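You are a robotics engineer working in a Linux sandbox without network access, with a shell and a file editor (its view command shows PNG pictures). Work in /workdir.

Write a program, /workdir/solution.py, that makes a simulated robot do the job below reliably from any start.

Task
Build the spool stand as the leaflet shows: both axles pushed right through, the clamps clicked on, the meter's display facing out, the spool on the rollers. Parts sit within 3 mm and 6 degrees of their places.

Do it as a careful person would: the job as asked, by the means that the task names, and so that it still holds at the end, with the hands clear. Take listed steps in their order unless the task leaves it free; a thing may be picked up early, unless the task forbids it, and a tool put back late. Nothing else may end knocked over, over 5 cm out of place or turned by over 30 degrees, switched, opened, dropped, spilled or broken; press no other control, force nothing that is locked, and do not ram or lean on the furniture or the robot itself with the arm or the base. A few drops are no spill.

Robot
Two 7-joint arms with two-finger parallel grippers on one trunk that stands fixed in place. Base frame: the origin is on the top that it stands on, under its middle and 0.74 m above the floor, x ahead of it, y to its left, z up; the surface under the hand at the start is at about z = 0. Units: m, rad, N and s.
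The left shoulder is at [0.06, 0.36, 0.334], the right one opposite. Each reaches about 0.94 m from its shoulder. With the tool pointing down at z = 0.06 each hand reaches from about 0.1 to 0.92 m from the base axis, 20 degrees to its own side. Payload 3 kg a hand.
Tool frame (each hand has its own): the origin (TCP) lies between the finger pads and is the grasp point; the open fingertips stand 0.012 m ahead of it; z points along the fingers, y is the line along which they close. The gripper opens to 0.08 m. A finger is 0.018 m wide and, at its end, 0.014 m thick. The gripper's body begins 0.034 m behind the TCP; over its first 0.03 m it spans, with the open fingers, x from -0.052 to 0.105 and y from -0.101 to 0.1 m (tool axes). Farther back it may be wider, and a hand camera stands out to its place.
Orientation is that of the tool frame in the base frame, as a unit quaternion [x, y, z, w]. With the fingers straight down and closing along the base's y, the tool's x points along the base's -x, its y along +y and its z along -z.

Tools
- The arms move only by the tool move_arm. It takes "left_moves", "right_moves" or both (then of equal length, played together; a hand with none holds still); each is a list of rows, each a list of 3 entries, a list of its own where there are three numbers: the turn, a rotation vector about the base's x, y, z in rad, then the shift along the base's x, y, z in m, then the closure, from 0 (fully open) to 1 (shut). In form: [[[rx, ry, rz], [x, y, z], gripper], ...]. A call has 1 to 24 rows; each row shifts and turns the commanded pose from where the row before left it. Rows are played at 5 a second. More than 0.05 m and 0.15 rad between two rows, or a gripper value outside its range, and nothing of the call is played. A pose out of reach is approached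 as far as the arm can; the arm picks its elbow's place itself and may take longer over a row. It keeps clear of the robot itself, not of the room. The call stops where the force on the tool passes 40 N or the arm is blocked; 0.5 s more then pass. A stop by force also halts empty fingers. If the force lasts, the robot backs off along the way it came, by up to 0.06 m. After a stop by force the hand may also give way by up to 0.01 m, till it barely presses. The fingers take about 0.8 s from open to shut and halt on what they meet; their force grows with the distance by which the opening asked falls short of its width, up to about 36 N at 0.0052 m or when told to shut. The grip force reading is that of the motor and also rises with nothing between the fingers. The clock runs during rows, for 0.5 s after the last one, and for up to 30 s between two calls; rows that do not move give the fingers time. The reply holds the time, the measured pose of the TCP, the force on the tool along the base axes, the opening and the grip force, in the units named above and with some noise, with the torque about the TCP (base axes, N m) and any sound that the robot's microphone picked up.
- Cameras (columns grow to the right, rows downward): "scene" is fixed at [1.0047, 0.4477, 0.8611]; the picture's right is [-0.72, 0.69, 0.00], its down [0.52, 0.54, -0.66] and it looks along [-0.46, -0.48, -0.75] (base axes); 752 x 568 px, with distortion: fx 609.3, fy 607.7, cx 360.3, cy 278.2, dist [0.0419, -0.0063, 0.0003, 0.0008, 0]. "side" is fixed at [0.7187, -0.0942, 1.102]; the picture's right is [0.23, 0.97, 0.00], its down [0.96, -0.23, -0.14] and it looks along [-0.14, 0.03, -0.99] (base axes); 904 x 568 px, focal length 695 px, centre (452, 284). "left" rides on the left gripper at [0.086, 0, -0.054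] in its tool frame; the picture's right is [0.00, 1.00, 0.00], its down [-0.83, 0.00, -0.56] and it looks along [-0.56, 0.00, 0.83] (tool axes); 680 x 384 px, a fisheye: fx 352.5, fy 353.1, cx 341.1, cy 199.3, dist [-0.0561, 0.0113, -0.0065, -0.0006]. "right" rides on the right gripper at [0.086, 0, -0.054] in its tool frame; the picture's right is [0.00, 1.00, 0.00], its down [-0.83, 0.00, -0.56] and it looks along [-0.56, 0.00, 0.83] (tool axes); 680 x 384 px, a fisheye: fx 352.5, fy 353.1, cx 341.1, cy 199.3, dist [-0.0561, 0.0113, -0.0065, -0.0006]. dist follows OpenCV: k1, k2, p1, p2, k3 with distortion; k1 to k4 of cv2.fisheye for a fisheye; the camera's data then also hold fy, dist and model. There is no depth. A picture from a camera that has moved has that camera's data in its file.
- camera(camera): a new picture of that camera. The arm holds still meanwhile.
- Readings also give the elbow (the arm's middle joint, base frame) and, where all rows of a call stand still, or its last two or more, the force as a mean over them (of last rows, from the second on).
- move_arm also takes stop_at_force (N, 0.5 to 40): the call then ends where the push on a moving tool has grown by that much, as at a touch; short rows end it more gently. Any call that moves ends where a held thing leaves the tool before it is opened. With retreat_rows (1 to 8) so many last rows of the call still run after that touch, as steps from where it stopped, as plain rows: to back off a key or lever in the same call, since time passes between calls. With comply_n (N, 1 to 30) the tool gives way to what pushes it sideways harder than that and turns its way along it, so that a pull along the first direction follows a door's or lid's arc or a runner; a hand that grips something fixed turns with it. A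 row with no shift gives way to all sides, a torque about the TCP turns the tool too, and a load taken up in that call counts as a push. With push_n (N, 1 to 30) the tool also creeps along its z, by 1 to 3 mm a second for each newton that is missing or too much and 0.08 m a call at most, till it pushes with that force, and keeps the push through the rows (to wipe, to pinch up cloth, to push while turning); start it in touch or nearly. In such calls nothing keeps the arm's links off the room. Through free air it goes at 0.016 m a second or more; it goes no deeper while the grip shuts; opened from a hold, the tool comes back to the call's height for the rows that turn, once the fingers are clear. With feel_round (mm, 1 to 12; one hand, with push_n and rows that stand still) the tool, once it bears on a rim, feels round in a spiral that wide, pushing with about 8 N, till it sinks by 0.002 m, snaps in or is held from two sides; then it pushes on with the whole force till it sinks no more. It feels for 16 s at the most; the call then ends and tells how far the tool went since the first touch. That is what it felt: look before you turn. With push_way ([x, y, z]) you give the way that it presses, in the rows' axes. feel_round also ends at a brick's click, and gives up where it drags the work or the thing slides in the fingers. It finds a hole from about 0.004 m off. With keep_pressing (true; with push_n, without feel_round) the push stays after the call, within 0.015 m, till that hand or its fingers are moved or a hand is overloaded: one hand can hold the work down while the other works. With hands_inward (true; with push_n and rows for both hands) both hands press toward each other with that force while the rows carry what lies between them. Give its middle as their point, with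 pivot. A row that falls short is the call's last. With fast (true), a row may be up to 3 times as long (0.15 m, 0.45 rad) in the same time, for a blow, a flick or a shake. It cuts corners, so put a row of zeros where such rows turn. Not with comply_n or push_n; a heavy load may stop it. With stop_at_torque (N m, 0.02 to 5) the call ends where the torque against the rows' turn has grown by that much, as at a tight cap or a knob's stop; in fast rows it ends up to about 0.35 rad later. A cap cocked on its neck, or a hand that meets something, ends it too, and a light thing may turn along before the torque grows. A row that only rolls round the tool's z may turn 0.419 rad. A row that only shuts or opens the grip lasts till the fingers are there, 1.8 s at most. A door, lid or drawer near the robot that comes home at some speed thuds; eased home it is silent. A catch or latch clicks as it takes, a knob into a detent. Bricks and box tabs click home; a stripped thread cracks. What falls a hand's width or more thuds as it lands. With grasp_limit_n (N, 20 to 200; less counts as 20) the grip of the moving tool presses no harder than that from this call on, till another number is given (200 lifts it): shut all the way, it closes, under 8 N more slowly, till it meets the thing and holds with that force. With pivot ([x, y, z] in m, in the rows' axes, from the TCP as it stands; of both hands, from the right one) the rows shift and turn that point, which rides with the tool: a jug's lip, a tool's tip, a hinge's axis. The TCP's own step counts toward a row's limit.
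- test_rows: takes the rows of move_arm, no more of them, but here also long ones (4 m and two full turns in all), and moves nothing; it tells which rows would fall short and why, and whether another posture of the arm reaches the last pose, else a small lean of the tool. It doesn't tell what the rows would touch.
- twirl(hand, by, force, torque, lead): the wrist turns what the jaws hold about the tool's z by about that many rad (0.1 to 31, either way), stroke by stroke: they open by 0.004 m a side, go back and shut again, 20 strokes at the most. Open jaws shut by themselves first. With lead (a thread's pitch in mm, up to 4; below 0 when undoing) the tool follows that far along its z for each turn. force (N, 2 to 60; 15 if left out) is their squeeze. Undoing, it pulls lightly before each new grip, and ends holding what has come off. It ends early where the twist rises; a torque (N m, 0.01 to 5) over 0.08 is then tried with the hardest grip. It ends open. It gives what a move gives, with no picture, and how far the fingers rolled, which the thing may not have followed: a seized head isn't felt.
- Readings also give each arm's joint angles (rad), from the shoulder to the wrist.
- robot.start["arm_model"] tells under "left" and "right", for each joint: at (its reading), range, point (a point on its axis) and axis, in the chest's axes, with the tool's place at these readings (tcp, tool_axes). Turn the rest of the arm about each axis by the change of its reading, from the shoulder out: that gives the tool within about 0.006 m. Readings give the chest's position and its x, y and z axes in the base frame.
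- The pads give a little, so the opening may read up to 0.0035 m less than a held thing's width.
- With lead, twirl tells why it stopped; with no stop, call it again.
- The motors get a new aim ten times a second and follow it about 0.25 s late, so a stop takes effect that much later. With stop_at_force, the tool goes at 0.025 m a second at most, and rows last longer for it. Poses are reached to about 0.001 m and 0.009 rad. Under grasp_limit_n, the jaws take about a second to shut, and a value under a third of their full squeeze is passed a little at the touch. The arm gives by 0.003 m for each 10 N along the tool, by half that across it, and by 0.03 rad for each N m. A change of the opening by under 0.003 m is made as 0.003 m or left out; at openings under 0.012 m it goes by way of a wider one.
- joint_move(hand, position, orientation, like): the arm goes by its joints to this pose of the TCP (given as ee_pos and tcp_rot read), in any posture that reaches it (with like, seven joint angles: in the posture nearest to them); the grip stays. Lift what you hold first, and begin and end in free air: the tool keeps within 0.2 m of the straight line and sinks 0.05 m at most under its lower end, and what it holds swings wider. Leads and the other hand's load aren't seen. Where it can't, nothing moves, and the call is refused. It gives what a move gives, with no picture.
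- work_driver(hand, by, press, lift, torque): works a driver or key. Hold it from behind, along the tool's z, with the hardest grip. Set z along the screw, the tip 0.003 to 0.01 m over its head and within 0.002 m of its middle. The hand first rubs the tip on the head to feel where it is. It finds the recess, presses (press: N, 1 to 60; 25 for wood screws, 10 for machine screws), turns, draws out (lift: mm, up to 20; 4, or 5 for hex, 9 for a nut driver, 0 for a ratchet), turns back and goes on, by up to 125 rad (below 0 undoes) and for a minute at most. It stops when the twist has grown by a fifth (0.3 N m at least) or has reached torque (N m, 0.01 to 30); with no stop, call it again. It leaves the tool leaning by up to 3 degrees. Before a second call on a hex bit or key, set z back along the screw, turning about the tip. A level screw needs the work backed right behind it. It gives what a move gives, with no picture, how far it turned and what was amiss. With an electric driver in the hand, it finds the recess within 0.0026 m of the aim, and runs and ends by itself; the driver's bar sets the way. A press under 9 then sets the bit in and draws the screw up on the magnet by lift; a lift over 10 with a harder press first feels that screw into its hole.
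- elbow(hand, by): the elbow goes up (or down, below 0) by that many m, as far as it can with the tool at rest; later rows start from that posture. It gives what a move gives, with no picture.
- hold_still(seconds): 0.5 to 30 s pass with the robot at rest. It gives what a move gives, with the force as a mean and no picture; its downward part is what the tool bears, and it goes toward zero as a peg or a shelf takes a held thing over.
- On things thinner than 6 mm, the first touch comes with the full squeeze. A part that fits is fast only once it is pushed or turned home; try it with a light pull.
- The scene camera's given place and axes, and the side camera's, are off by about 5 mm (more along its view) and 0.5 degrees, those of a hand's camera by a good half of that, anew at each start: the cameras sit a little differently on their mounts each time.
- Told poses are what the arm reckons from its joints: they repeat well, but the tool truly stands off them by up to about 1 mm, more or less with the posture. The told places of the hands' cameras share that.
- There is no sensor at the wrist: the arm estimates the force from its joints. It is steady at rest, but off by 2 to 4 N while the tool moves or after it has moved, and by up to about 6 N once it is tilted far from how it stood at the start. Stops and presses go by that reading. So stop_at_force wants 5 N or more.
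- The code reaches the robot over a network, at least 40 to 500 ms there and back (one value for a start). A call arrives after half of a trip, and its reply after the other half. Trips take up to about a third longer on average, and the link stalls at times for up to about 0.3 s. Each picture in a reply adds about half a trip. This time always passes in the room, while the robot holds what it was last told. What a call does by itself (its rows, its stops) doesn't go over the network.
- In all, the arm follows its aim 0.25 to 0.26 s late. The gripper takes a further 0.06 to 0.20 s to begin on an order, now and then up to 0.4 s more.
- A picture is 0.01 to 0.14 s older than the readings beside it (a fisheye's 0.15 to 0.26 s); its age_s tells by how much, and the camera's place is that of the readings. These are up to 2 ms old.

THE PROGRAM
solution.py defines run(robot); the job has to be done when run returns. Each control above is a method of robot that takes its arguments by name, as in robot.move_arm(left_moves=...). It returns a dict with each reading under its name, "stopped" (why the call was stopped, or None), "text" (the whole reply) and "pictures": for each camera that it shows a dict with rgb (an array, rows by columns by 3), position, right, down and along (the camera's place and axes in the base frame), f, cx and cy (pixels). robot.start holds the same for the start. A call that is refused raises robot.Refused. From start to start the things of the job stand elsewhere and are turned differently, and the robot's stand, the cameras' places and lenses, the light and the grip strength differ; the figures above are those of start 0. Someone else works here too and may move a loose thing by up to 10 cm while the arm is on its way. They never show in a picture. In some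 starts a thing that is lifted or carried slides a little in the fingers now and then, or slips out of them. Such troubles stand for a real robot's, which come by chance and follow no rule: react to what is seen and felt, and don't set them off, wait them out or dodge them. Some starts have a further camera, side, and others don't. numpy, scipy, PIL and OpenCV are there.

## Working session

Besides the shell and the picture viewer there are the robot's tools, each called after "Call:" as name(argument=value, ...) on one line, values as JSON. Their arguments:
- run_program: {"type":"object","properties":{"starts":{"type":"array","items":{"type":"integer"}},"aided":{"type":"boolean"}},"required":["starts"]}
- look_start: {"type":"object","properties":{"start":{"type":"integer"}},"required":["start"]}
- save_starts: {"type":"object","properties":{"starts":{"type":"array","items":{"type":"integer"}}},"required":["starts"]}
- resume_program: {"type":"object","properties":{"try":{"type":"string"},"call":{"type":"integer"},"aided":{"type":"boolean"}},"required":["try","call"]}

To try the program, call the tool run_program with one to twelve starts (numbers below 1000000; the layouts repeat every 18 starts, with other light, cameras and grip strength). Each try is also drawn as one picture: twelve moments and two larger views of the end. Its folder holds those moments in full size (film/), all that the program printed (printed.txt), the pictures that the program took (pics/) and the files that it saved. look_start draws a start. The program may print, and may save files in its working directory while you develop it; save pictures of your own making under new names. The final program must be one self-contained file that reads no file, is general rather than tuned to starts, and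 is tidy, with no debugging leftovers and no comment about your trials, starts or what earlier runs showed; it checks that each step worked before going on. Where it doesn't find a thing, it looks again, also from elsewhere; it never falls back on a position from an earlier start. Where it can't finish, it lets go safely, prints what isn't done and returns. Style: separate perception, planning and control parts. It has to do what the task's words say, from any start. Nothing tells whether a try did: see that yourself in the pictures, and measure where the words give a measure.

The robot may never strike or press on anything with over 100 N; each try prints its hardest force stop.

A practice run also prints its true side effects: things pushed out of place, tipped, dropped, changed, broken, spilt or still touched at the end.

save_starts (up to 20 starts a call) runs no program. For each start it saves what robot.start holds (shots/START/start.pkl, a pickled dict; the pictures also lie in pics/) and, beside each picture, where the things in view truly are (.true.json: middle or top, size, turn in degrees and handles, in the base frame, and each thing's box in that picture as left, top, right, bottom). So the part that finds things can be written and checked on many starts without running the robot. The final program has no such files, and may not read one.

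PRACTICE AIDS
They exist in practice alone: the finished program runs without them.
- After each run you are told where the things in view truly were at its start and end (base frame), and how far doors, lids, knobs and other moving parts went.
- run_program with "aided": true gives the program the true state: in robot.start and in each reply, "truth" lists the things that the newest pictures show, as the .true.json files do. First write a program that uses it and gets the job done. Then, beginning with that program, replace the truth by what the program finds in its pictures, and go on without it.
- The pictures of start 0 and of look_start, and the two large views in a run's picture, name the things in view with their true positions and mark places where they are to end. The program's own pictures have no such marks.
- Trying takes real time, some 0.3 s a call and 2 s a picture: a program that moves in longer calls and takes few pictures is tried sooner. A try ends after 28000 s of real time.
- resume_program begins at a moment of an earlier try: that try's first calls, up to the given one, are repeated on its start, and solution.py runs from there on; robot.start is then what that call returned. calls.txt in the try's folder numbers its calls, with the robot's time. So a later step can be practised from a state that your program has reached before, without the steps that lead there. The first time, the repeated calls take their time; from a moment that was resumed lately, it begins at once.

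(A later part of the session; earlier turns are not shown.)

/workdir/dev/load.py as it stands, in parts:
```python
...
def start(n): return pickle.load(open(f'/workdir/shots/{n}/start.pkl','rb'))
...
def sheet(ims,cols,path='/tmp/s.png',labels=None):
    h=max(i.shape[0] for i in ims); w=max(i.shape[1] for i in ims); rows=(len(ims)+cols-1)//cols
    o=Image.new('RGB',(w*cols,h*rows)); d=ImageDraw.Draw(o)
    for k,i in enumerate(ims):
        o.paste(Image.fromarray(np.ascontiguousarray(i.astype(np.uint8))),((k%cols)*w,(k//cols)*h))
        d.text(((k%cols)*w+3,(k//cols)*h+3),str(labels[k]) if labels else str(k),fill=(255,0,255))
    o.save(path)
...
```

```bash
cd /workdir && cat dev/mini.py dev/explib.py dev/exp1.py dev/exp7.py dev/mk.sh; cat shots/0/pics/000_scene.true.json | head -80
```

```text
import numpy as np, pickle, time
from scipy.spatial.transform import Rotation as Rot
def down(yaw=0.0, lean=0.0, roll=0.0):
    return Rot.from_euler('z',yaw,degrees=True)*Rot.from_euler('x',roll,degrees=True)*Rot.from_euler('y',lean,degrees=True)*Rot.from_quat([0,1,0,0])
class Arm:
    def __init__(s,robot,side):
        s.robot=robot; s.side=side; s.last=robot.start; s.sync(); s.grip=1-robot.start[side+'_grip_width']/0.08
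        s.grip=min(1,max(0,s.grip))
    def sync(s):
        s.p=np.array(s.last[s.side+'_ee_pos']); s.R=Rot.from_quat(s.last[s.side+'_tcp_rot'])
    def go(s,p=None,R=None,grip=None,step=0.045,still=0,**kw):
        p=s.p if p is None else np.array(p,float); R=s.R if R is None else R
        if grip is not None: s.grip=grip
        d=p-s.p; w=(R*s.R.inv()).as_rotvec()
        n=int(max(1,np.ceil(np.linalg.norm(d)/step),np.ceil(np.linalg.norm(w)/0.14)))
        rows=[[list(w/n),list(d/n),s.grip]]*n+[[[0,0,0],[0,0,0],s.grip]]*still
        for i in range(0,len(rows),24):
            s.last=s.robot.move_arm(**{s.side+'_moves':rows[i:i+24]},**kw)
            if s.last['stopped']:
                ('as much as was asked' in s.last['stopped']) or print('STOP',s.last['stopped']); s.sync(); return s.last
        s.p=p; s.R=R
        return s.last
    def show(s,tag=''):
        l=s.last; k=s.side
        print(tag,'t',l['time'],'cmd',np.round(s.p,4),'pos',l[k+'_ee_pos'],l[k+'_tcp_rot'],'F',l[k+'_force'],'T',l[k+'_torque'],'w',l[k+'_grip_width'],l[k+'_grip_force'],'q',l[k+'_joint angles'])
SHOTS=[]
def snap(robot,cam,tag=''):
    r=robot.camera(camera=cam); pic=r['pictures'][cam]
    SHOTS.append(dict(tag=tag,cam=cam,pic=pic,r={k:v for k,v in r.items() if k!='pictures'}))
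    return r
def dump():
    pickle.dump(SHOTS,open('shots.pkl','wb'))
CAMP=np.array([0.086,0,-0.054]); CAMZ=np.array([-0.56,0,0.83]); CAMD=np.array([-0.83,0,-0.56])
def viewpose(P,yaw,lean,dist,up=0.15,roll=0):
    R=down(yaw,lean,roll); d=CAMZ-up*CAMD; d=d/np.linalg.norm(d)
    return np.array(P)-R.apply(CAMP+d*dist),R
def look(A,P,yaw,lean,dist,tag,up=0.15,roll=0):
    p,R=viewpose(P,yaw,lean,dist,up,roll)
    A.go(p,R,still=2)
    e=np.linalg.norm(np.array(A.last[A.side+'_ee_pos'])-p)
    if e>0.003: print('short',tag,yaw,lean,e); A.sync()
    return snap(A.robot,A.side,tag)
B=np.array([0.5,-0.010,0.0168])
def brief(A,tag):
    l=A.last;k=A.side
    snd=[x for x in l['text'].split('\n') if not x.startswith(('left','right','time','chest','stopped'))]
    print(tag,'t',l['time'],'pos',np.round((np.array(l[k+'_ee_pos'])-B)*1000,1),'F',l[k+'_force'],'w',l[k+'_grip_width'],'STOP' if l['stopped'] else '',snd or '')
def g(w): return 1-w/80
def meas(A): return np.array(A.last[A.side+'_ee_pos'])
def measR(A): return Rot.from_quat(A.last[A.side+'_tcp_rot'])
def fine(A,P,tol=0.0003,off=(0,0,0),mask=(1,1,0.5)):
    for i in range(8):
        e=P-meas(A)-measR(A).apply(off)
        if np.abs(e*mask).max()<tol: break
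        A.go(A.p+e*(1 if np.abs(e).max()>0.001 else 0.6),step=0.01)
def tru(r,*names):
    print('   ',[(t['name'].split()[-1],np.round((np.array(t['centre'])-B)*1000,1).tolist(),t['yaw'],t['tilt']) for t in r['truth'] if any(n in t['name'] for n in names) and np.linalg.norm((np.array(t['centre'])-B)[:2])<0.16])
def put(A,src,dst,yaw,opening,release,tag,depth,lean=0,force=8,H=0.13,over=0.003):
    robot=A.robot; src=np.array(src); dst=B+np.array(dst)/1000; R=down(yaw,lean)
    A.go([A.p[0],A.p[1],max(A.p[2],H)]); A.go([src[0],src[1],H],R,g(opening)); A.go(src+[0,0,0.04],still=2); snap(robot,A.side,tag+' over')
    A.go(src,step=0.02,still=1); fine(A,src); A.go(grip=1.0); brief(A,tag+' grasp')
    A.go(src+[0,0,0.03],step=0.01);A.go([src[0],src[1],H],still=2); snap(robot,A.side,tag+' lifted')
    A.go([dst[0],dst[1],H]); A.go(dst+[0,0,depth+0.015],still=2); snap(robot,A.side,tag+' hover')
    for k in range(3):
        fine(A,dst+[0,0,depth+0.0015]); brief(A,' rim')
        A.go(A.p-[0,0,depth+0.0015+over],step=0.002,stop_at_force=force); brief(A,' down')
        if meas(A)[2]<dst[2]+0.003: break
    A.go(still=2); snap(robot,A.side,tag+' seated')
    A.go(grip=g(release)); A.go(A.p+[0,0,0.04],step=0.02,still=2); r=snap(robot,A.side,tag+' done'); tru(r,tag[:4])
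B=np.array([0.5,-0.011,0.0163])
def brief(A,tag):
    l=A.last;k=A.side
    snd=[x for x in l['text'].split('\n') if 'sound' in x.lower() or 'hear' in x.lower()]
    print(tag,'t',l['time'],'pos',np.round((np.array(l[k+'_ee_pos'])-B)*1000,1),'F',l[k+'_force'],'w',l[k+'_grip_width'],l[k+'_grip_force'],l['stopped'],snd)
def g(w): return 1-w/80
def put(A,src,dst,yaw,opening,release,tag,lean=0,force=8,hover=0.035,H=0.13,yaw2=None):
    robot=A.robot; src=np.array(src); dst=B+np.array(dst)/1000; R=down(yaw,lean); R2=R if yaw2 is None else down(yaw2,lean)
    A.go([A.p[0],A.p[1],max(A.p[2],H)]); A.go([src[0],src[1],H],R,g(opening)); A.go(src+[0,0,0.04],still=2); snap(robot,A.side,tag+' over')
    A.go(src,step=0.02,still=1); A.go(grip=1.0); brief(A,tag+' grasp')
    A.go(src+[0,0,0.03],step=0.01);A.go([src[0],src[1],H],still=2); snap(robot,A.side,tag+' lifted'); brief(A,' lifted')
    A.go([dst[0],dst[1],H],R2); A.go(dst+[0,0,hover],still=2); snap(robot,A.side,tag+' hover'); brief(A,' hover')
    A.go(dst-[0,0,0.003],step=0.005,stop_at_force=force); brief(A,' down')
    if tag.startswith('clamp'): print(A.last['text'])
    A.go(still=2); snap(robot,A.side,tag+' seated')
    A.go(grip=g(release)); A.go(A.p+[0,0,0.04],step=0.02,still=2); r=snap(robot,A.side,tag+' done'); brief(A,' done')
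    for t in r['truth']:
        d=(np.array(t['centre'])-B)*1000
        if np.linalg.norm(d[:2]-np.array(dst-B)[:2]*1000)<48 and tag[:4] in t['name']: print('   ',t['name'],np.round(d,1),t['yaw'],t['tilt'])
def run(robot):
    L=Arm(robot,'left'); R=Arm(robot,'right')
    try:
        L.go([0.5,0.35,0.3],down(0))
        put(R,[.57,-.135,.008+.0275],[0,0,27.5],0,56,44,'cartridge',hover=0.045)
        put(R,[.55+.04,-.343,.008+.037],[40,36,37],0,32,18,'cheek1')
        put(R,[.55+.04,-.405,.008+.037],[40,-36,37],0,32,18,'cheek2')
        for i,(s,d) in enumerate([((.519,-.205),(-40,36)),((.519,-.265),(-40,-36)),((.589,-.205),(40,36)),((.589,-.265),(40,-36))]):
            put(R,[*s,.019+.0152],[*d,35+15.2],0,24,13,'bearing%d'%i,hover=0.02)
        put(R,[.429,-.235,.026+.007],[40,0,41.5],90,44,32,'roller1')
        put(R,[.359,-.235,.026+.007],[-40,0,41.5],90,44,32,'roller2')
        R.go([0.5,-0.3,0.25],down(0))
        for sx,dx in ((.594,40),(.534,-40)):
            A=L; src=np.array([sx,.222+.0385+.0105,.024]); Rr=down(90)
            A.go([src[0],src[1],0.13],Rr,g(36)); A.go(src+[0,0,0.04],still=2); snap(robot,'left','axle over')
            A.go(src,step=0.02,still=1); A.go(grip=1.0); brief(A,'axle grasp'); A.go(src+[0,0,0.07],step=0.02,still=2); snap(robot,'left','axle lifted')
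            dst=B+np.array([dx,42+10.5,38])/1000
            A.go(dst+[0,0.098,0.04]); A.go(dst+[0,0.098,0],step=0.02,still=2); snap(robot,'left','axle hover'); brief(A,' hover')
            for k in (0.08,0.06,0.03,-0.003):
                A.go(dst+[0,k,0],step=0.005,stop_at_force=10); brief(A,' push')
                if A.last['stopped']: break
            A.go(still=2); snap(robot,'left','axle seated'); A.go(grip=g(30)); A.go(A.p+[0,0,0.05],step=0.02,still=2); r=snap(robot,'left','axle done')
            print([(t['name'],np.round((np.array(t['centre'])-B)*1000,1).tolist()) for t in r['truth'] if 'axle' in t['name'] or 'roller' in t['name']])
            A.go(A.p+[0,0,0.05])
        L.go([0.5,0.35,0.3],down(0))
        put(R,[.395,-.343,.008+.026],[0,36,25+26],0,32,24,'clamp1',force=30,hover=0.025)
        put(R,[.395,-.405,.008+.026],[0,-36,25+26],0,32,24,'clamp2',force=30,hover=0.025)
        put(R,[.42,-.135,.008+.071],[-85,0,71],90,32,24,'guide',H=0.17)
        R.go([0.5,-0.3,0.25],down(0))
        put(L,[.41,.32,.08+.05],[0,0,156],0,70,70,'spool',H=0.26,hover=0.03,force=6)
        snap(robot,'scene','end'); snap(robot,'side','end')
    finally: dump()
def run(robot):
    L=Arm(robot,'left'); R=Arm(robot,'right'); A=L
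    try:
        A.go(A.p+[0,0,0.03],down(90))
        src=np.array([.535,.2215+.0385+.0105,.024]); Rr=down(90)
        A.go([src[0],src[1],0.12],Rr,g(36)); A.go(src,step=0.02,still=1); fine(A,src); A.go(grip=1.0); brief(A,'grasp'); A.go(src+[0,0,0.07],step=0.02,still=2); r=snap(robot,'left','axle lifted')
        dst=B+np.array([-40,42+10.5,38.1])/1000+[0,-0.001,0]; off=np.array([0.1035,0,0.003])
        A.go(dst+[0,0.098,0.04]); A.go(dst+[0,0.098,0],step=0.02,still=2)
        fine(A,dst+[0,0.094-0.1035,-0.003],off=off,mask=(1,.3,1)); r=snap(robot,'left','axle hover')
        for d in [10,20,30,30,4]:
            A.go(A.p-[0,d/1000,0],step=0.002,stop_at_force=6); brief(A,' push'); snap(robot,'left','axle push')
        A.go(grip=g(30)); A.go(A.p+[0,0,0.08],step=0.02,still=2); r=snap(robot,'left','axle done'); tru(r,'axle')
        L.go([0.5,0.35,0.3],down(0))
        for src,y in (([.395,-.343,.008+.026],36),([.395,-.405,.008+.026],-36)):
            A=R; src=np.array(src); dst=B+np.array([0,y,25+26])/1000
            A.go([A.p[0],A.p[1],0.13]); A.go([src[0],src[1],0.13],down(0),g(32)); A.go(src+[0,0,0.04],still=2); snap(robot,'right','clamp over')
            A.go(src,step=0.02,still=1); fine(A,src); A.go(grip=1.0); A.go(src+[0,0,0.03],step=0.01);A.go([src[0],src[1],.13],still=2); snap(robot,'right','clamp lifted')
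            A.go([dst[0],dst[1],.13]); A.go(dst+[0,0,0.025],still=2); snap(robot,'right','clamp hover'); fine(A,dst+[0,0,0.014])
            for d in (4,3,2,1,1,1,1,1,1,1,1,1,1,1,1,1,1,1,1):
                A.go(A.p-[0,0,d/1000],step=0.001); brief(A,' c%.1f'%((A.p-B)[2]*1000))
                if A.last['right_force'][2]>28: break
            A.go(A.p+[0,0,0.006],step=0.002); brief(A,' back'); r=snap(robot,'right','clamp seated'); tru(r,'clamp')
            for i in range(5 if y>0 else 0):
                A.go(A.p+[0,0,0.001],step=0.002); brief(A,' pull')
                if A.last['right_force'][2]<-4: break
            A.go(grip=g(24)); A.go(A.p+[0,0,0.04],step=0.02,still=2); r=snap(robot,'right','clamp done'); tru(r,'clamp')
        put(R,[.42,-.135,.008+.071],[-85,0,71],90,32,24,'guide',.018,H=0.17)
        R.go([0.5,-0.3,0.25],down(0))
        put(L,[.41,.32,.08+.05],[0,0,156],0,70,70,'spool',.01,H=0.26,force=6)
        snap(robot,'scene','end'); snap(robot,'side','end')
    finally: dump()
#!/bin/bash
# usage: mk.sh exp.py KEY=VAL ...
cd /workdir; f=$1; shift; cat dev/mini.py dev/explib.py dev/$f > solution.py
for kv in "$@"; do sed -i "s/__${kv%%=*}__/${kv#*=}/g" solution.py; done
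{"time_s": 0.0, "things": [{"name": "side cheek", "centre": [0.55, -0.405, 0.027], "size": [0.012, 0.12, 0.037], "yaw": 90.0, "tilt": 0, "foot_top_z": [0.008, 0.045], "box": [200, 182, 254, 224]}, {"name": "side cheek", "centre": [0.55, -0.343, 0.027], "size": [0.012, 0.12, 0.037], "yaw": 90.0, "tilt": 0, "foot_top_z": [0.008, 0.045], "box": [219, 197, 273, 240]}, {"name": "red bearing", "centre": [0.589, -0.265, 0.019], "size": [0.022, 0.022, 0.007], "yaw": 0.0, "tilt": 90, "foot_top_z": [0.007, 0.031], "box": [250, 246, 262, 257]}, {"name": "red bearing", "centre": [0.589, -0.205, 0.019], "size": [0.022, 0.022, 0.007], "yaw": 0.0, "tilt": 90, "foot_top_z": [0.007, 0.031], "box": [270, 263, 281, 274]}, {"name": "red bearing", "centre": [0.519, -0.265, 0.019], "size": [0.022, 0.022, 0.007], "yaw": 0.0, "tilt": 90, "foot_top_z": [0.007, 0.031], "box": [279, 228, 290, 239]}, {"name": "red bearing", "centre": [0.519, -0.205, 0.019], "size": [0.022, 0.022, 0.007], "yaw": 0.0, "tilt": 90, "foot_top_z": [0.007, 0.031], "box": [299, 244, 310, 255]}, {"name": "flanged roller", "centre": [0.429, -0.235, 0.026], "size": [0.032, 0.032, 0.058], "yaw": 0.0, "tilt": 90, "foot_top_z": [0.008, 0.044], "box": [313, 203, 345, 231]}, {"name": "knobbed axle", "centre": [0.594, 0.222, 0.021], "size": [0.018, 0.018, 0.109], "yaw": 0.0, "tilt": 90, "foot_top_z": [0.011, 0.031], "box": [423, 397, 483, 449]}, {"name": "flanged roller", "centre": [0.359, -0.235, 0.026], "size": [0.032, 0.032, 0.058], "yaw": 0.0, "tilt": 90, "foot_top_z": [0.008, 0.044], "box": [339, 187, 369, 214]}, {"name": "knobbed axle", "centre": [0.534, 0.222, 0.021], "size": [0.018, 0.018, 0.109], "yaw": 0.0, "tilt": 90, "foot_top_z": [0.011, 0.031], "box": [448, 374, 507, 422]}, {"name": "desiccant cartridge", "centre": [0.57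, -0.135, 0.022], "size": [0.036, 0.028, 0.028], "yaw": 90.0, "tilt": 0, "foot_top_z": [0.008, 0.036], "box": [295, 269, 321, 296]}, {"name": "humidity meter", "centre": [0.553, 0.408, 0.024], "size": [0.048, 0.014, 0.032], "yaw": 125.0, "tilt": 0, "foot_top_z": [0.008, 0.04], "box": [553, 475, 595, 501]}, {"name": "filament guide", "centre": [0.42, -0.135, 0.048], "size": [0.024, 0.012, 0.08], "yaw": 90.0, "tilt": 0, "foot_top_z": [0.008, 0.088], "box": [361, 214, 374, 246]}, {"name": "sample spool", "centre": [0.41, 0.32, 0.08], "size": [0.14, 0.14, 0.044], "yaw": -142.0, "tilt": 90, "foot_top_z": [0.01, 0.15], "box": [544, 320, 628, 413]}, {"name": "bearing clamp", "centre": [0.395, -0.405, 0.022], "size": [0.012, 0.12, 0.028], "yaw": 90.0, "tilt": 0, "foot_top_z": [0.008, 0.036], "box": [263, 153, 310, 186]}, {"name": "bearing clamp", "centre": [0.395, -0.343, 0.022], "size": [0.012, 0.12, 0.028], "yaw": 90.0, "tilt": 0, "foot_top_z": [0.008, 0.036], "box": [282, 167, 329, 201]}]}
```

View /workdir/start0/pics/000_scene.png

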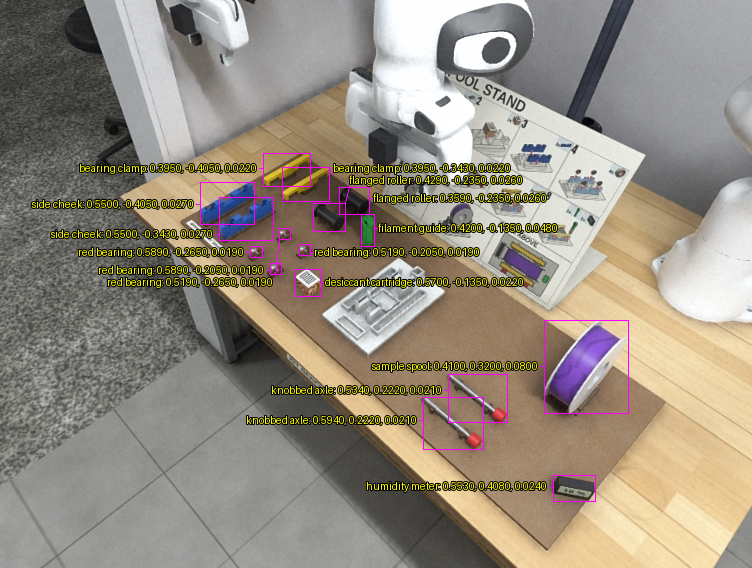

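View /workdir/start0/pics/000_side.png

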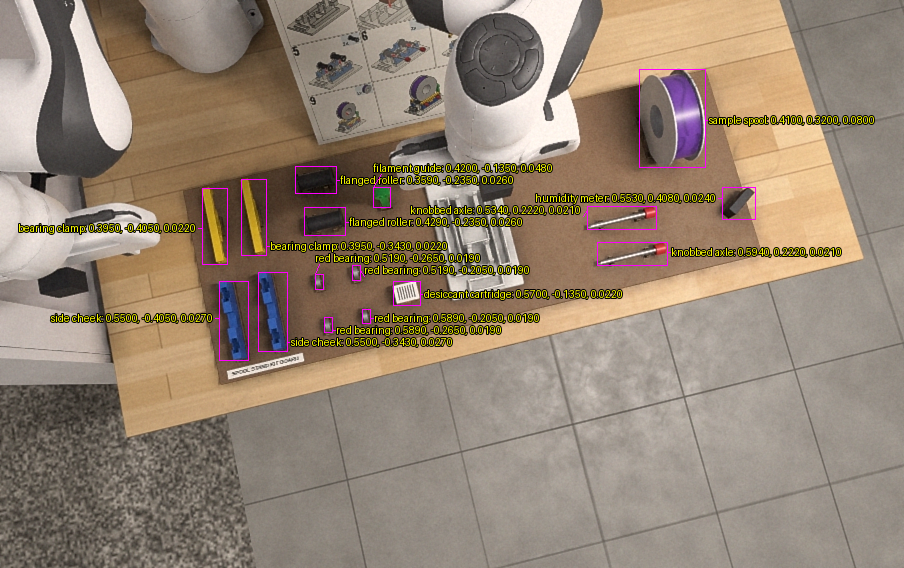

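```bash
cd /workdir && cat > /tmp/a.py <<'E'
import json,glob
for n in range(18):
    T={}
    for f in glob.glob(f'shots/{n}/pics/*.true.json'):
        for t in json.load(open(f))['things']:
            T[(t['name'].split()[-1],tuple(t['centre']))]=t
    print(n,' '.join(f"{k[0][:4]}({k[1][0]*1000:.0f},{k[1][1]*1000:.0f},{k[1][2]*1000:.0f}|{t['yaw']:.0f},{t['tilt']})" for k,t in sorted(T.items()) if k[0] in('meter','spool','cheek','base','cartridge','guide','axle')))
E
python /tmp/a.py
cat > /tmp/b.py <<'E'
import sys; sys.path.insert(0,'dev')
from load import *
ims=[cv2.resize(start(n)['pictures']['scene']['rgb'],None,fx=0.55,fy=0.55,interpolation=cv2.INTER_AREA) for n in range(18)]
sheet(ims[:12],4)
s=start(0); print(s['arm_model']); print(s.keys())
E
python /tmp/b.py
```

```text
0 axle(534,222,21|0,90) axle(594,222,21|0,90) cart(570,-135,22|90,0) chee(550,-405,27|90,0) chee(550,-343,27|90,0) guid(420,-135,48|90,0) mete(553,408,24|125,0) spoo(410,320,80|-142,90)
1 axle(534,222,21|0,90) axle(594,222,21|0,90) cart(570,-135,22|90,0) chee(550,-405,27|90,0) chee(550,-343,27|90,0) guid(420,-135,48|90,0) mete(638,439,22|65,16) spoo(410,320,80|-137,90)
2 axle(534,222,21|0,90) axle(594,222,21|0,90) cart(570,-135,22|90,0) chee(550,-405,27|90,0) chee(550,-343,27|90,0) guid(420,-135,48|90,0) mete(602,447,21|-90,13) spoo(410,320,80|-144,90)
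3 axle(534,222,21|0,90) axle(594,222,21|0,90) cart(570,-135,22|90,0) chee(550,-405,27|90,0) chee(550,-343,27|90,0) guid(420,-135,48|90,0) mete(612,458,7|-136,90) spoo(410,320,80|-134,90)
4 axle(535,221,21|0,90) axle(595,221,21|0,90) cart(570,-135,22|90,0) chee(550,-405,27|90,0) chee(550,-343,27|90,0) guid(420,-135,48|90,0) mete(609,412,24|-4,0) spoo(410,320,80|-140,90)
5 axle(534,172,21|0,90) axle(594,172,21|0,90) cart(570,-185,22|90,0) chee(550,-455,27|90,0) chee(550,-393,27|90,0) guid(420,-185,48|90,0) mete(618,302,24|173,0) spoo(410,270,80|-140,90)
6 axle(534,222,21|0,90) axle(594,222,21|0,90) cart(570,-135,22|90,0) chee(550,-343,27|90,0) chee(624,-448,27|5,0) guid(420,-135,48|90,0) mete(500,460,16|-58,0) spoo(410,320,80|-3,90)
7 axle(535,221,21|0,90) axle(595,221,21|0,90) cart(570,-135,22|90,0) chee(550,-405,27|90,0) chee(550,-343,27|90,0) guid(420,-135,48|90,0) mete(620,355,24|-16,0) spoo(410,320,80|-140,90)
8 axle(534,222,21|0,90) axle(594,222,21|0,90) cart(570,-135,22|90,0) chee(550,-405,27|90,0) chee(550,-343,27|90,0) guid(420,-135,48|90,0) mete(630,393,24|-139,0) spoo(410,320,80|-139,90)
9 axle(534,222,21|0,90) axle(594,222,21|0,90) cart(570,-135,22|90,0) chee(550,-405,27|90,0) chee(623,-258,27|-3,0) guid(420,-135,48|90,0) mete(602,425,24|68,0) spoo(410,320,80|-134,90)
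10 axle(534,222,21|0,90) axle(594,222,21|0,90) cart(570,-135,22|90,0) chee(550,-405,27|90,0) chee(550,-343,27|90,0) guid(420,-135,48|90,0) mete(564,455,7|175,90) spoo(410,320,80|-142,90)
11 axle(534,122,21|0,90) axle(594,122,21|0,90) cart(570,-235,22|90,0) chee(550,-505,27|90,0) chee(550,-443,27|90,0) guid(420,-235,48|90,0) mete(633,249,24|-145,0) spoo(410,220,80|-140,90)
12 axle(535,221,21|0,90) axle(595,221,21|0,90) cart(570,-135,22|90,0) chee(550,-405,27|90,0) chee(550,-343,27|90,0) guid(420,-135,48|90,0) mete(527,487,16|-168,0) spoo(410,320,80|-149,90)
13 axle(534,222,21|0,90) axle(594,222,21|0,90) cart(570,-135,22|90,0) chee(550,-405,27|90,0) chee(550,-343,27|90,0) guid(420,-135,48|90,0) mete(604,371,24|31,0) spoo(410,320,80|-141,90)
14 axle(534,222,21|0,90) axle(594,222,21|0,90) cart(570,-135,22|90,0) chee(550,-405,27|90,0) chee(550,-343,27|90,0) guid(420,-135,48|90,0) mete(568,476,16|154,0) spoo(410,320,80|-149,90)
15 axle(534,171,21|0,90) axle(594,171,21|0,90) cart(570,-185,22|90,0) chee(550,-455,27|90,0) chee(550,-393,27|90,0) guid(420,-185,48|90,0) mete(579,346,24|37,0) spoo(410,270,80|-142,90)
16 axle(292,181,21|45,90) axle(334,224,21|45,90) cart(569,-46,22|135,0) chee(702,-207,27|135,0) chee(816,-215,27|-145,0) guid(463,-152,48|135,0) mete(298,359,7|139,90) spoo(134,163,80|-89,90)
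17 axle(534,222,21|0,90) axle(594,222,21|0,90) cart(570,-135,22|90,0) chee(550,-405,27|90,0) chee(550,-343,27|90,0) guid(420,-135,48|90,0) mete(525,488,16|-99,0) spoo(410,320,80|-149,90)
{'left': {'at': [0.59708, 0.05777, 0.11135, 2.06263, -0.00681, 1.02154, 0.71175], 'range': [[-2.86234, 2.86234], [-1.72788, 1.72788], [-2.86234, 2.86234], [0.10472, 3.03687], [-2.86234, 2.86234], [-0.57596, 3.12414], [-3.64774, 2.07694]], 'point': [[0.06, 0.36, 0.0], [0.06, 0.36, 0.0], [0.0751, 0.3498, 0.3155], [0.1376, 0.2962, 0.3108], [0.4185, 0.0544, 0.1807], [0.4185, 0.0544, 0.1807], [0.4851, -0.0031, 0.0737]], 'axis': [[0.0, 0.0, -1.0], [0.5623, 0.8269, 0.0], [-0.0477, 0.0324, -0.9983], [0.6505, 0.7595, -0.0064], [-0.6457, 0.5574, 0.5219], [0.6532, 0.7572, -0.0006], [0.0003, 0.0005, 1.0]], 'slides': [False, False, False, False, False, False, False], 'tcp': [0.4851, -0.0032, -0.0263], 'tool_axes': [[-1.0, 0.0, 0.0003], [0.0, 1.0, -0.0005], [-0.0003, -0.0005, -1.0]]}, 'right': {'at': [-0.28588, -0.31015, 0.02601, 2.46353, 0.00942, 0.98838, -0.26616], 'range': [[-2.86234, 2.86234], [-1.72788, 1.72788], [-2.86234, 2.86234], [0.10472, 3.03687], [-2.86234, 2.86234], [-0.57596, 3.12414], [-3.64774, 2.07694]], 'point': [[0.06, -0.36, 0.0], [0.06, -0.36, 0.0], [-0.0325, -0.3328, 0.301], [0.0434, -0.3529, 0.3261], [0.3968, -0.4485, 0.1837], [0.3968, -0.4485, 0.1837], [0.4817, -0.4717, 0.0767]], 'axis': [[0.0, 0.0, 1.0], [0.2821, 0.9594, 0.0], [-0.2928, 0.0861, 0.9523], [0.2582, 0.9661, -0.0079], [0.8056, -0.2198, -0.5502], [0.2631, 0.9648, -0.0001], [-0.0001, -0.0001, -1.0]], 'slides': [False, False, False, False, False, False, False], 'tcp': [0.4816, -0.4717, -0.0233], 'tool_axes': [[-1.0, 0.0001, 0.0001], [0.0001, 1.0, -0.0001], [-0.0001, -0.0001, -1.0]]}}
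dict_keys(['stopped', 'text', 'time', 'left_ee_pos', 'left_tcp_rot', 'left_force', 'left_torque', 'left_grip_width', 'left_grip_force', 'left_joint angles', 'left_elbow', 'right_ee_pos', 'right_tcp_rot', 'right_force', 'right_torque', 'right_grip_width', 'right_grip_force', 'right_joint angles', 'right_elbow', 'chest position', 'chest axes', 'pictures', 'arm_model'])
```

View /tmp/s.png

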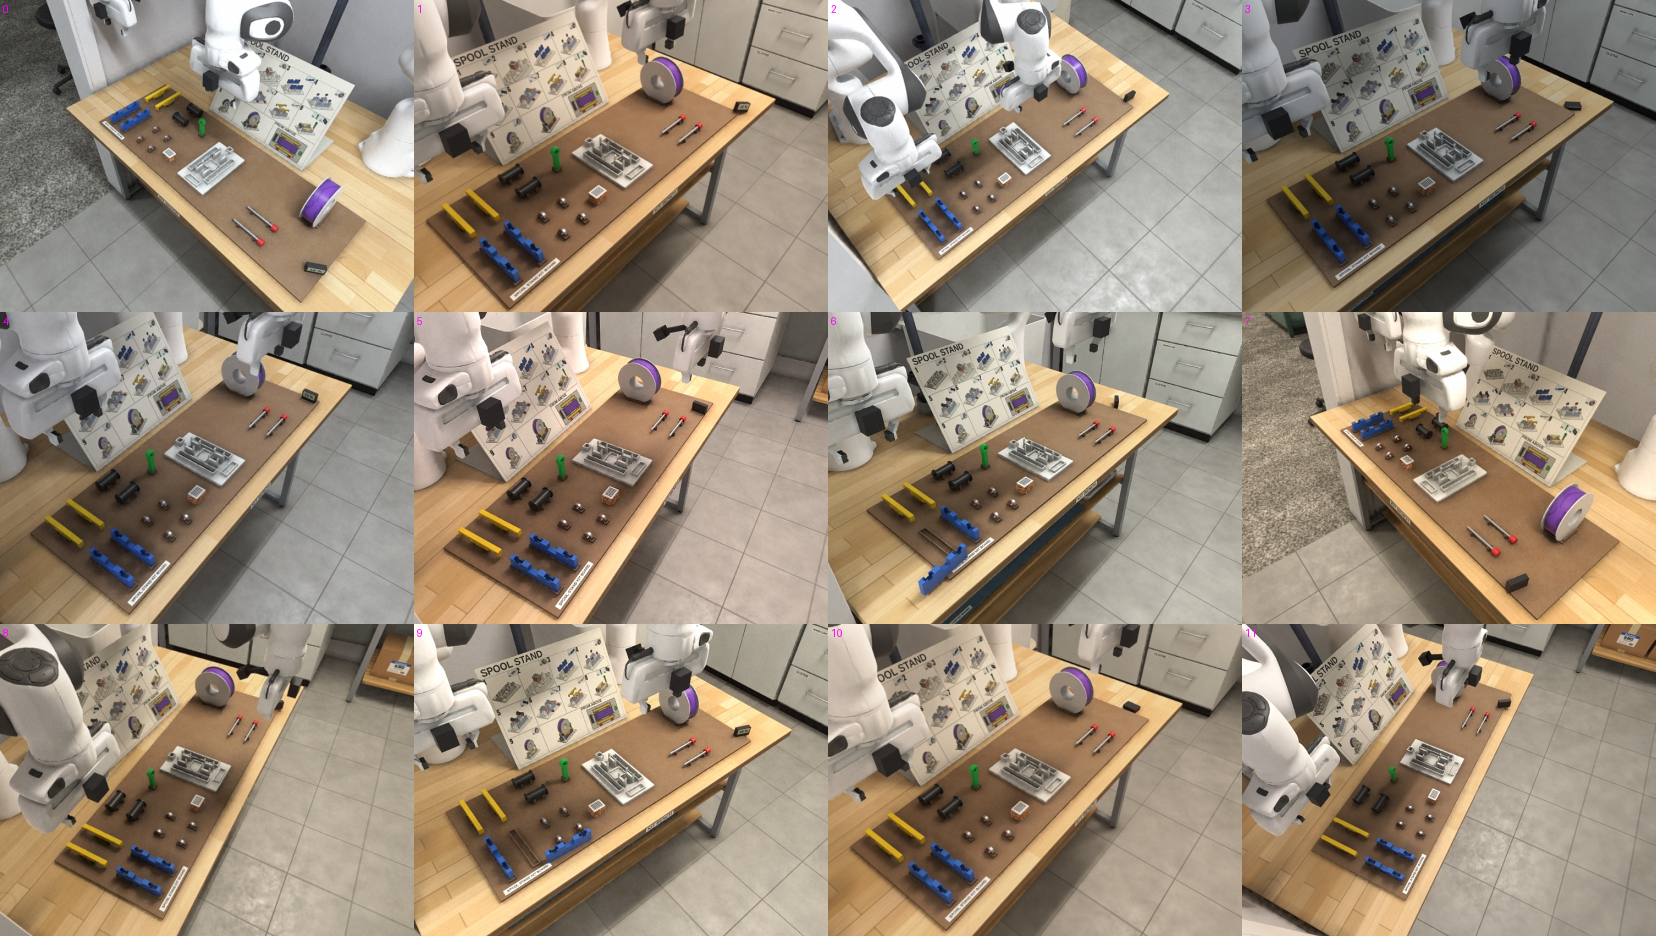

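```bash
cd /workdir && cat dev/dim_base.py dev/dim_parts.py; cat > /tmp/b.py <<'E'
import sys; sys.path.insert(0,'dev')
from load import *
S=pickle.load(open('runs/005_start0/shots.pkl','rb'))
ims=[S[i]['pic']['rgb'] for i in (3,16,19,22,26,31,35,41,46)]
sheet([255*(i/255)**0.75 for i in ims],3)
E
python /tmp/b.py
```

```text
import sys; sys.path.insert(0,'/workdir/dev')
from fitdim import *
S=pickle.load(open('runs/005_start0/shots.pkl','rb'))
C=[Cam(s['pic']) for s in S[:15]]
def base(p):
    g=type('P',(),p)
    s=[box(g.px0,g.px1,-g.py,g.py,-g.pt,0)]
    for k in(-1,1): s+=tray(0,k*g.sy,g.sx,g.sw,g.st,0,g.sh)
    s+=tray(0,0,g.cx,g.cy,g.ct,0,g.ch)+tray(g.ex,0,g.ew,g.ey,g.et,0,g.eh)+tray(g.gx,0,g.gw,g.gy,g.gt,0,g.gh)
    for a in(-1,1):
        for b in(-1,1):
            y0,y1=b*g.ry-g.rt,b*g.ry+g.rt
            s+=[box(a*g.rx-g.ri,a*g.rx+g.ri,y0,y1,0,g.rh)]+[box(a*g.rx+k*g.ri,a*g.rx+k*g.ro,y0,y1,0,g.rp) for k in(-1,1)]
    return s
p=dict(M0,X=500.5,Y=-11,Z=20,yaw=-0.5,px0=-97,px1=97,py=57,pt=6,sy=36.5,sx=61,sw=7,st=2.5,sh=12,cx=15,cy=19,ct=2.5,ch=9,ex=83.5,ew=7.5,ey=24.5,et=2.5,eh=9,gx=-86,gw=6.5,gy=7.5,gt=2.5,gh=16,ry=14,rt=3,rx=40,ri=13,ro=16,rh=20,rp=37)
p=fit(base,p,MK+['X','Y','Z','yaw'],C,sigs=(8,6,5,4,3,3))
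p=fit(base,p,list(p),C,sigs=(3,3,2,2,2,1.5,1.5,1,1,1,1))
pickle.dump(p,open('/tmp/pb.pkl','wb'))
sheet([draw(base,p,C[i],1000,640,2.4) for i in (7,11)],2)
import sys; sys.path.insert(0,'/workdir/dev')
from fitdim import *
S=pickle.load(open('runs/005_start0/shots.pkl','rb'))
C=[Cam(s['pic']) for s in S]
def cheek(p):
    g=type('P',(),p)
    s=[box(-g.L,g.L,-g.w,g.w,0,g.pf)]
    s+=[box(-g.n,g.n,-g.w,g.w,g.pf,g.nz)]
    for a in(-1,1):
        s+=[box(a*g.n,a*(g.c-g.px),-g.w,g.w,g.pf,g.H),box(a*(g.c+g.px),a*g.L,-g.w,g.w,g.pf,g.H)]
        for b in(-1,1):
            s+=[box(a*(g.c-g.ax),a*(g.c+g.ax),b*g.pw,b*g.w,g.pf,g.az)]+[box(a*g.c+k*g.ax,a*g.c+k*g.px,b*g.pw,b*g.w,g.pf,g.H) for k in(-1,1)]
    return s
p=dict(M0,X=550,Y=-405,Z=8,yaw=0,L=60,w=6,pf=20,n=13,nz=24,c=40,px=11.7,H=37,ax=5.5,pw=4.3,az=28)
ex=lambda p:tray(0,0,61,7,2,0,6)
cs=C[24:29]
p=fit(cheek,p,MK,cs,sigs=(8,6,5,4,3,3),extra=ex)
p=fit(cheek,p,MK+['L','w','n','nz','c','px','H','ax','pw','az'],cs,sigs=(4,3,3,2,2,2,1.5,1.5,1,1,1,1),extra=ex)
m={k:p[k] for k in MK}
ims=[draw(cheek,p,C[i],1000,360,2.8,extra=ex,P=[.55,-.405,.03],gam=.6) for i in (26,28)]
def clamp(p):
    g=type('P',(),p)
    return [box(-g.L,g.L,-g.w,g.w,g.b,g.H),box(-g.m,g.m,-g.w,g.w,g.mz2,g.b),box(-g.t,g.t,-g.tw,g.tw,0,g.mz2)]+[box(a*g.f,a*g.L,-g.w,g.w,g.fz,g.b) for a in(-1,1)]
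p=dict(m,X=395,Y=-405,Z=8,yaw=0,L=60,w=6,b=20,H=28,m=28,mz2=12,t=12,tw=6,f=53,fz=12)
ex=lambda p:tray(0,0,13,7,2,0,6)
p=fit(clamp,p,['X','Y','L','w','b','H','m','mz2','t','tw','f','fz'],C[29:34],sigs=(5,4,3,3,2,2,2,1.5,1.5,1,1,1,1),extra=ex)
ims+=[draw(clamp,p,C[i],1000,360,2.8,extra=ex,P=[.395,-.405,.025],gam=.8) for i in (31,30)]
def roller(p):
    g=type('P',(),p)
    return [cyl(1,(0,0,0),g.r,-g.i,g.i),cyl(1,(0,0,0),g.R,g.i,g.o),cyl(1,(0,0,0),g.R,-g.o,-g.i)]
p=dict(m,X=429,Y=-235,Z=26,yaw=0,r=12,R=16,i=26,o=29)
p=fit(roller,p,['X','Y','Z','r','R','i','o'],C[34:39])
def guide(p):
    g=type('P',(),p)
    return [box(-g.a,g.a,-g.b,g.b,0,g.c),cyl(0,(0,0,g.c),g.r,-g.h,g.h)]
p=dict(m,X=420,Y=-135,Z=8,yaw=0,a=6,b=6,c=68,r=12,h=6)
p=fit(guide,p,['X','Y','a','b','c','r','h'],C[49:54],extra=lambda p:tray(0,0,7,7,2,0,12))
ims+=[np.hstack([draw(guide,p,C[i],500,360,2.5,P=[.42,-.135,.05]) for i in (50,51)])]
def cart(p):
    g=type('P',(),p); return [box(-g.a,g.a,-g.b,g.b,0,g.c)]
p=fit(cart,dict(m,X=570,Y=-135,Z=8,yaw=0,a=14,b=18,c=28),['X','Y','a','b','c'],C[44:49])
def bear(p):
    g=type('P',(),p); return [cyl(1,(0,0,0),g.r,-g.h,g.h)]
p=fit(bear,dict(m,X=589,Y=-265,Z=19,yaw=0,r=11,h=3.5),['X','Y','Z','r','h'],C[39:44],extra=lambda p:tray(0,0,12,4.5,2,-11,-2))
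pb=pickle.load(open('/tmp/pb.pkl','rb')); m={k:pb[k] for k in MK}
def axle(p):
    g=type('P',(),p); return [cyl(1,(0,0,0),g.r,g.a,g.b),cyl(1,(0,0,0),g.R,g.b,g.c)]
p=fit(axle,dict(m,X=594,Y=222,Z=21,yaw=0,r=3.8,R=9,a=-49,b=38.5,c=54.5),['X','Z','r','R','b','c'],C[15:18])
ims+=[draw(axle,p,C[15],1000,360,4.2)]
def spool(p):
    g=type('P',(),p); return [cyl(1,(0,0,0),g.r,-g.i,g.i),cyl(1,(0,0,0),g.R,g.i,g.o),cyl(1,(0,0,0),g.R,-g.o,-g.i)]
p=fit(spool,dict(m,X=410,Y=320,Z=80,yaw=0,r=64,R=70,i=20,o=22),['X','Y','Z','r','R','i','o'],C[21:24])
sheet(ims,2)
```

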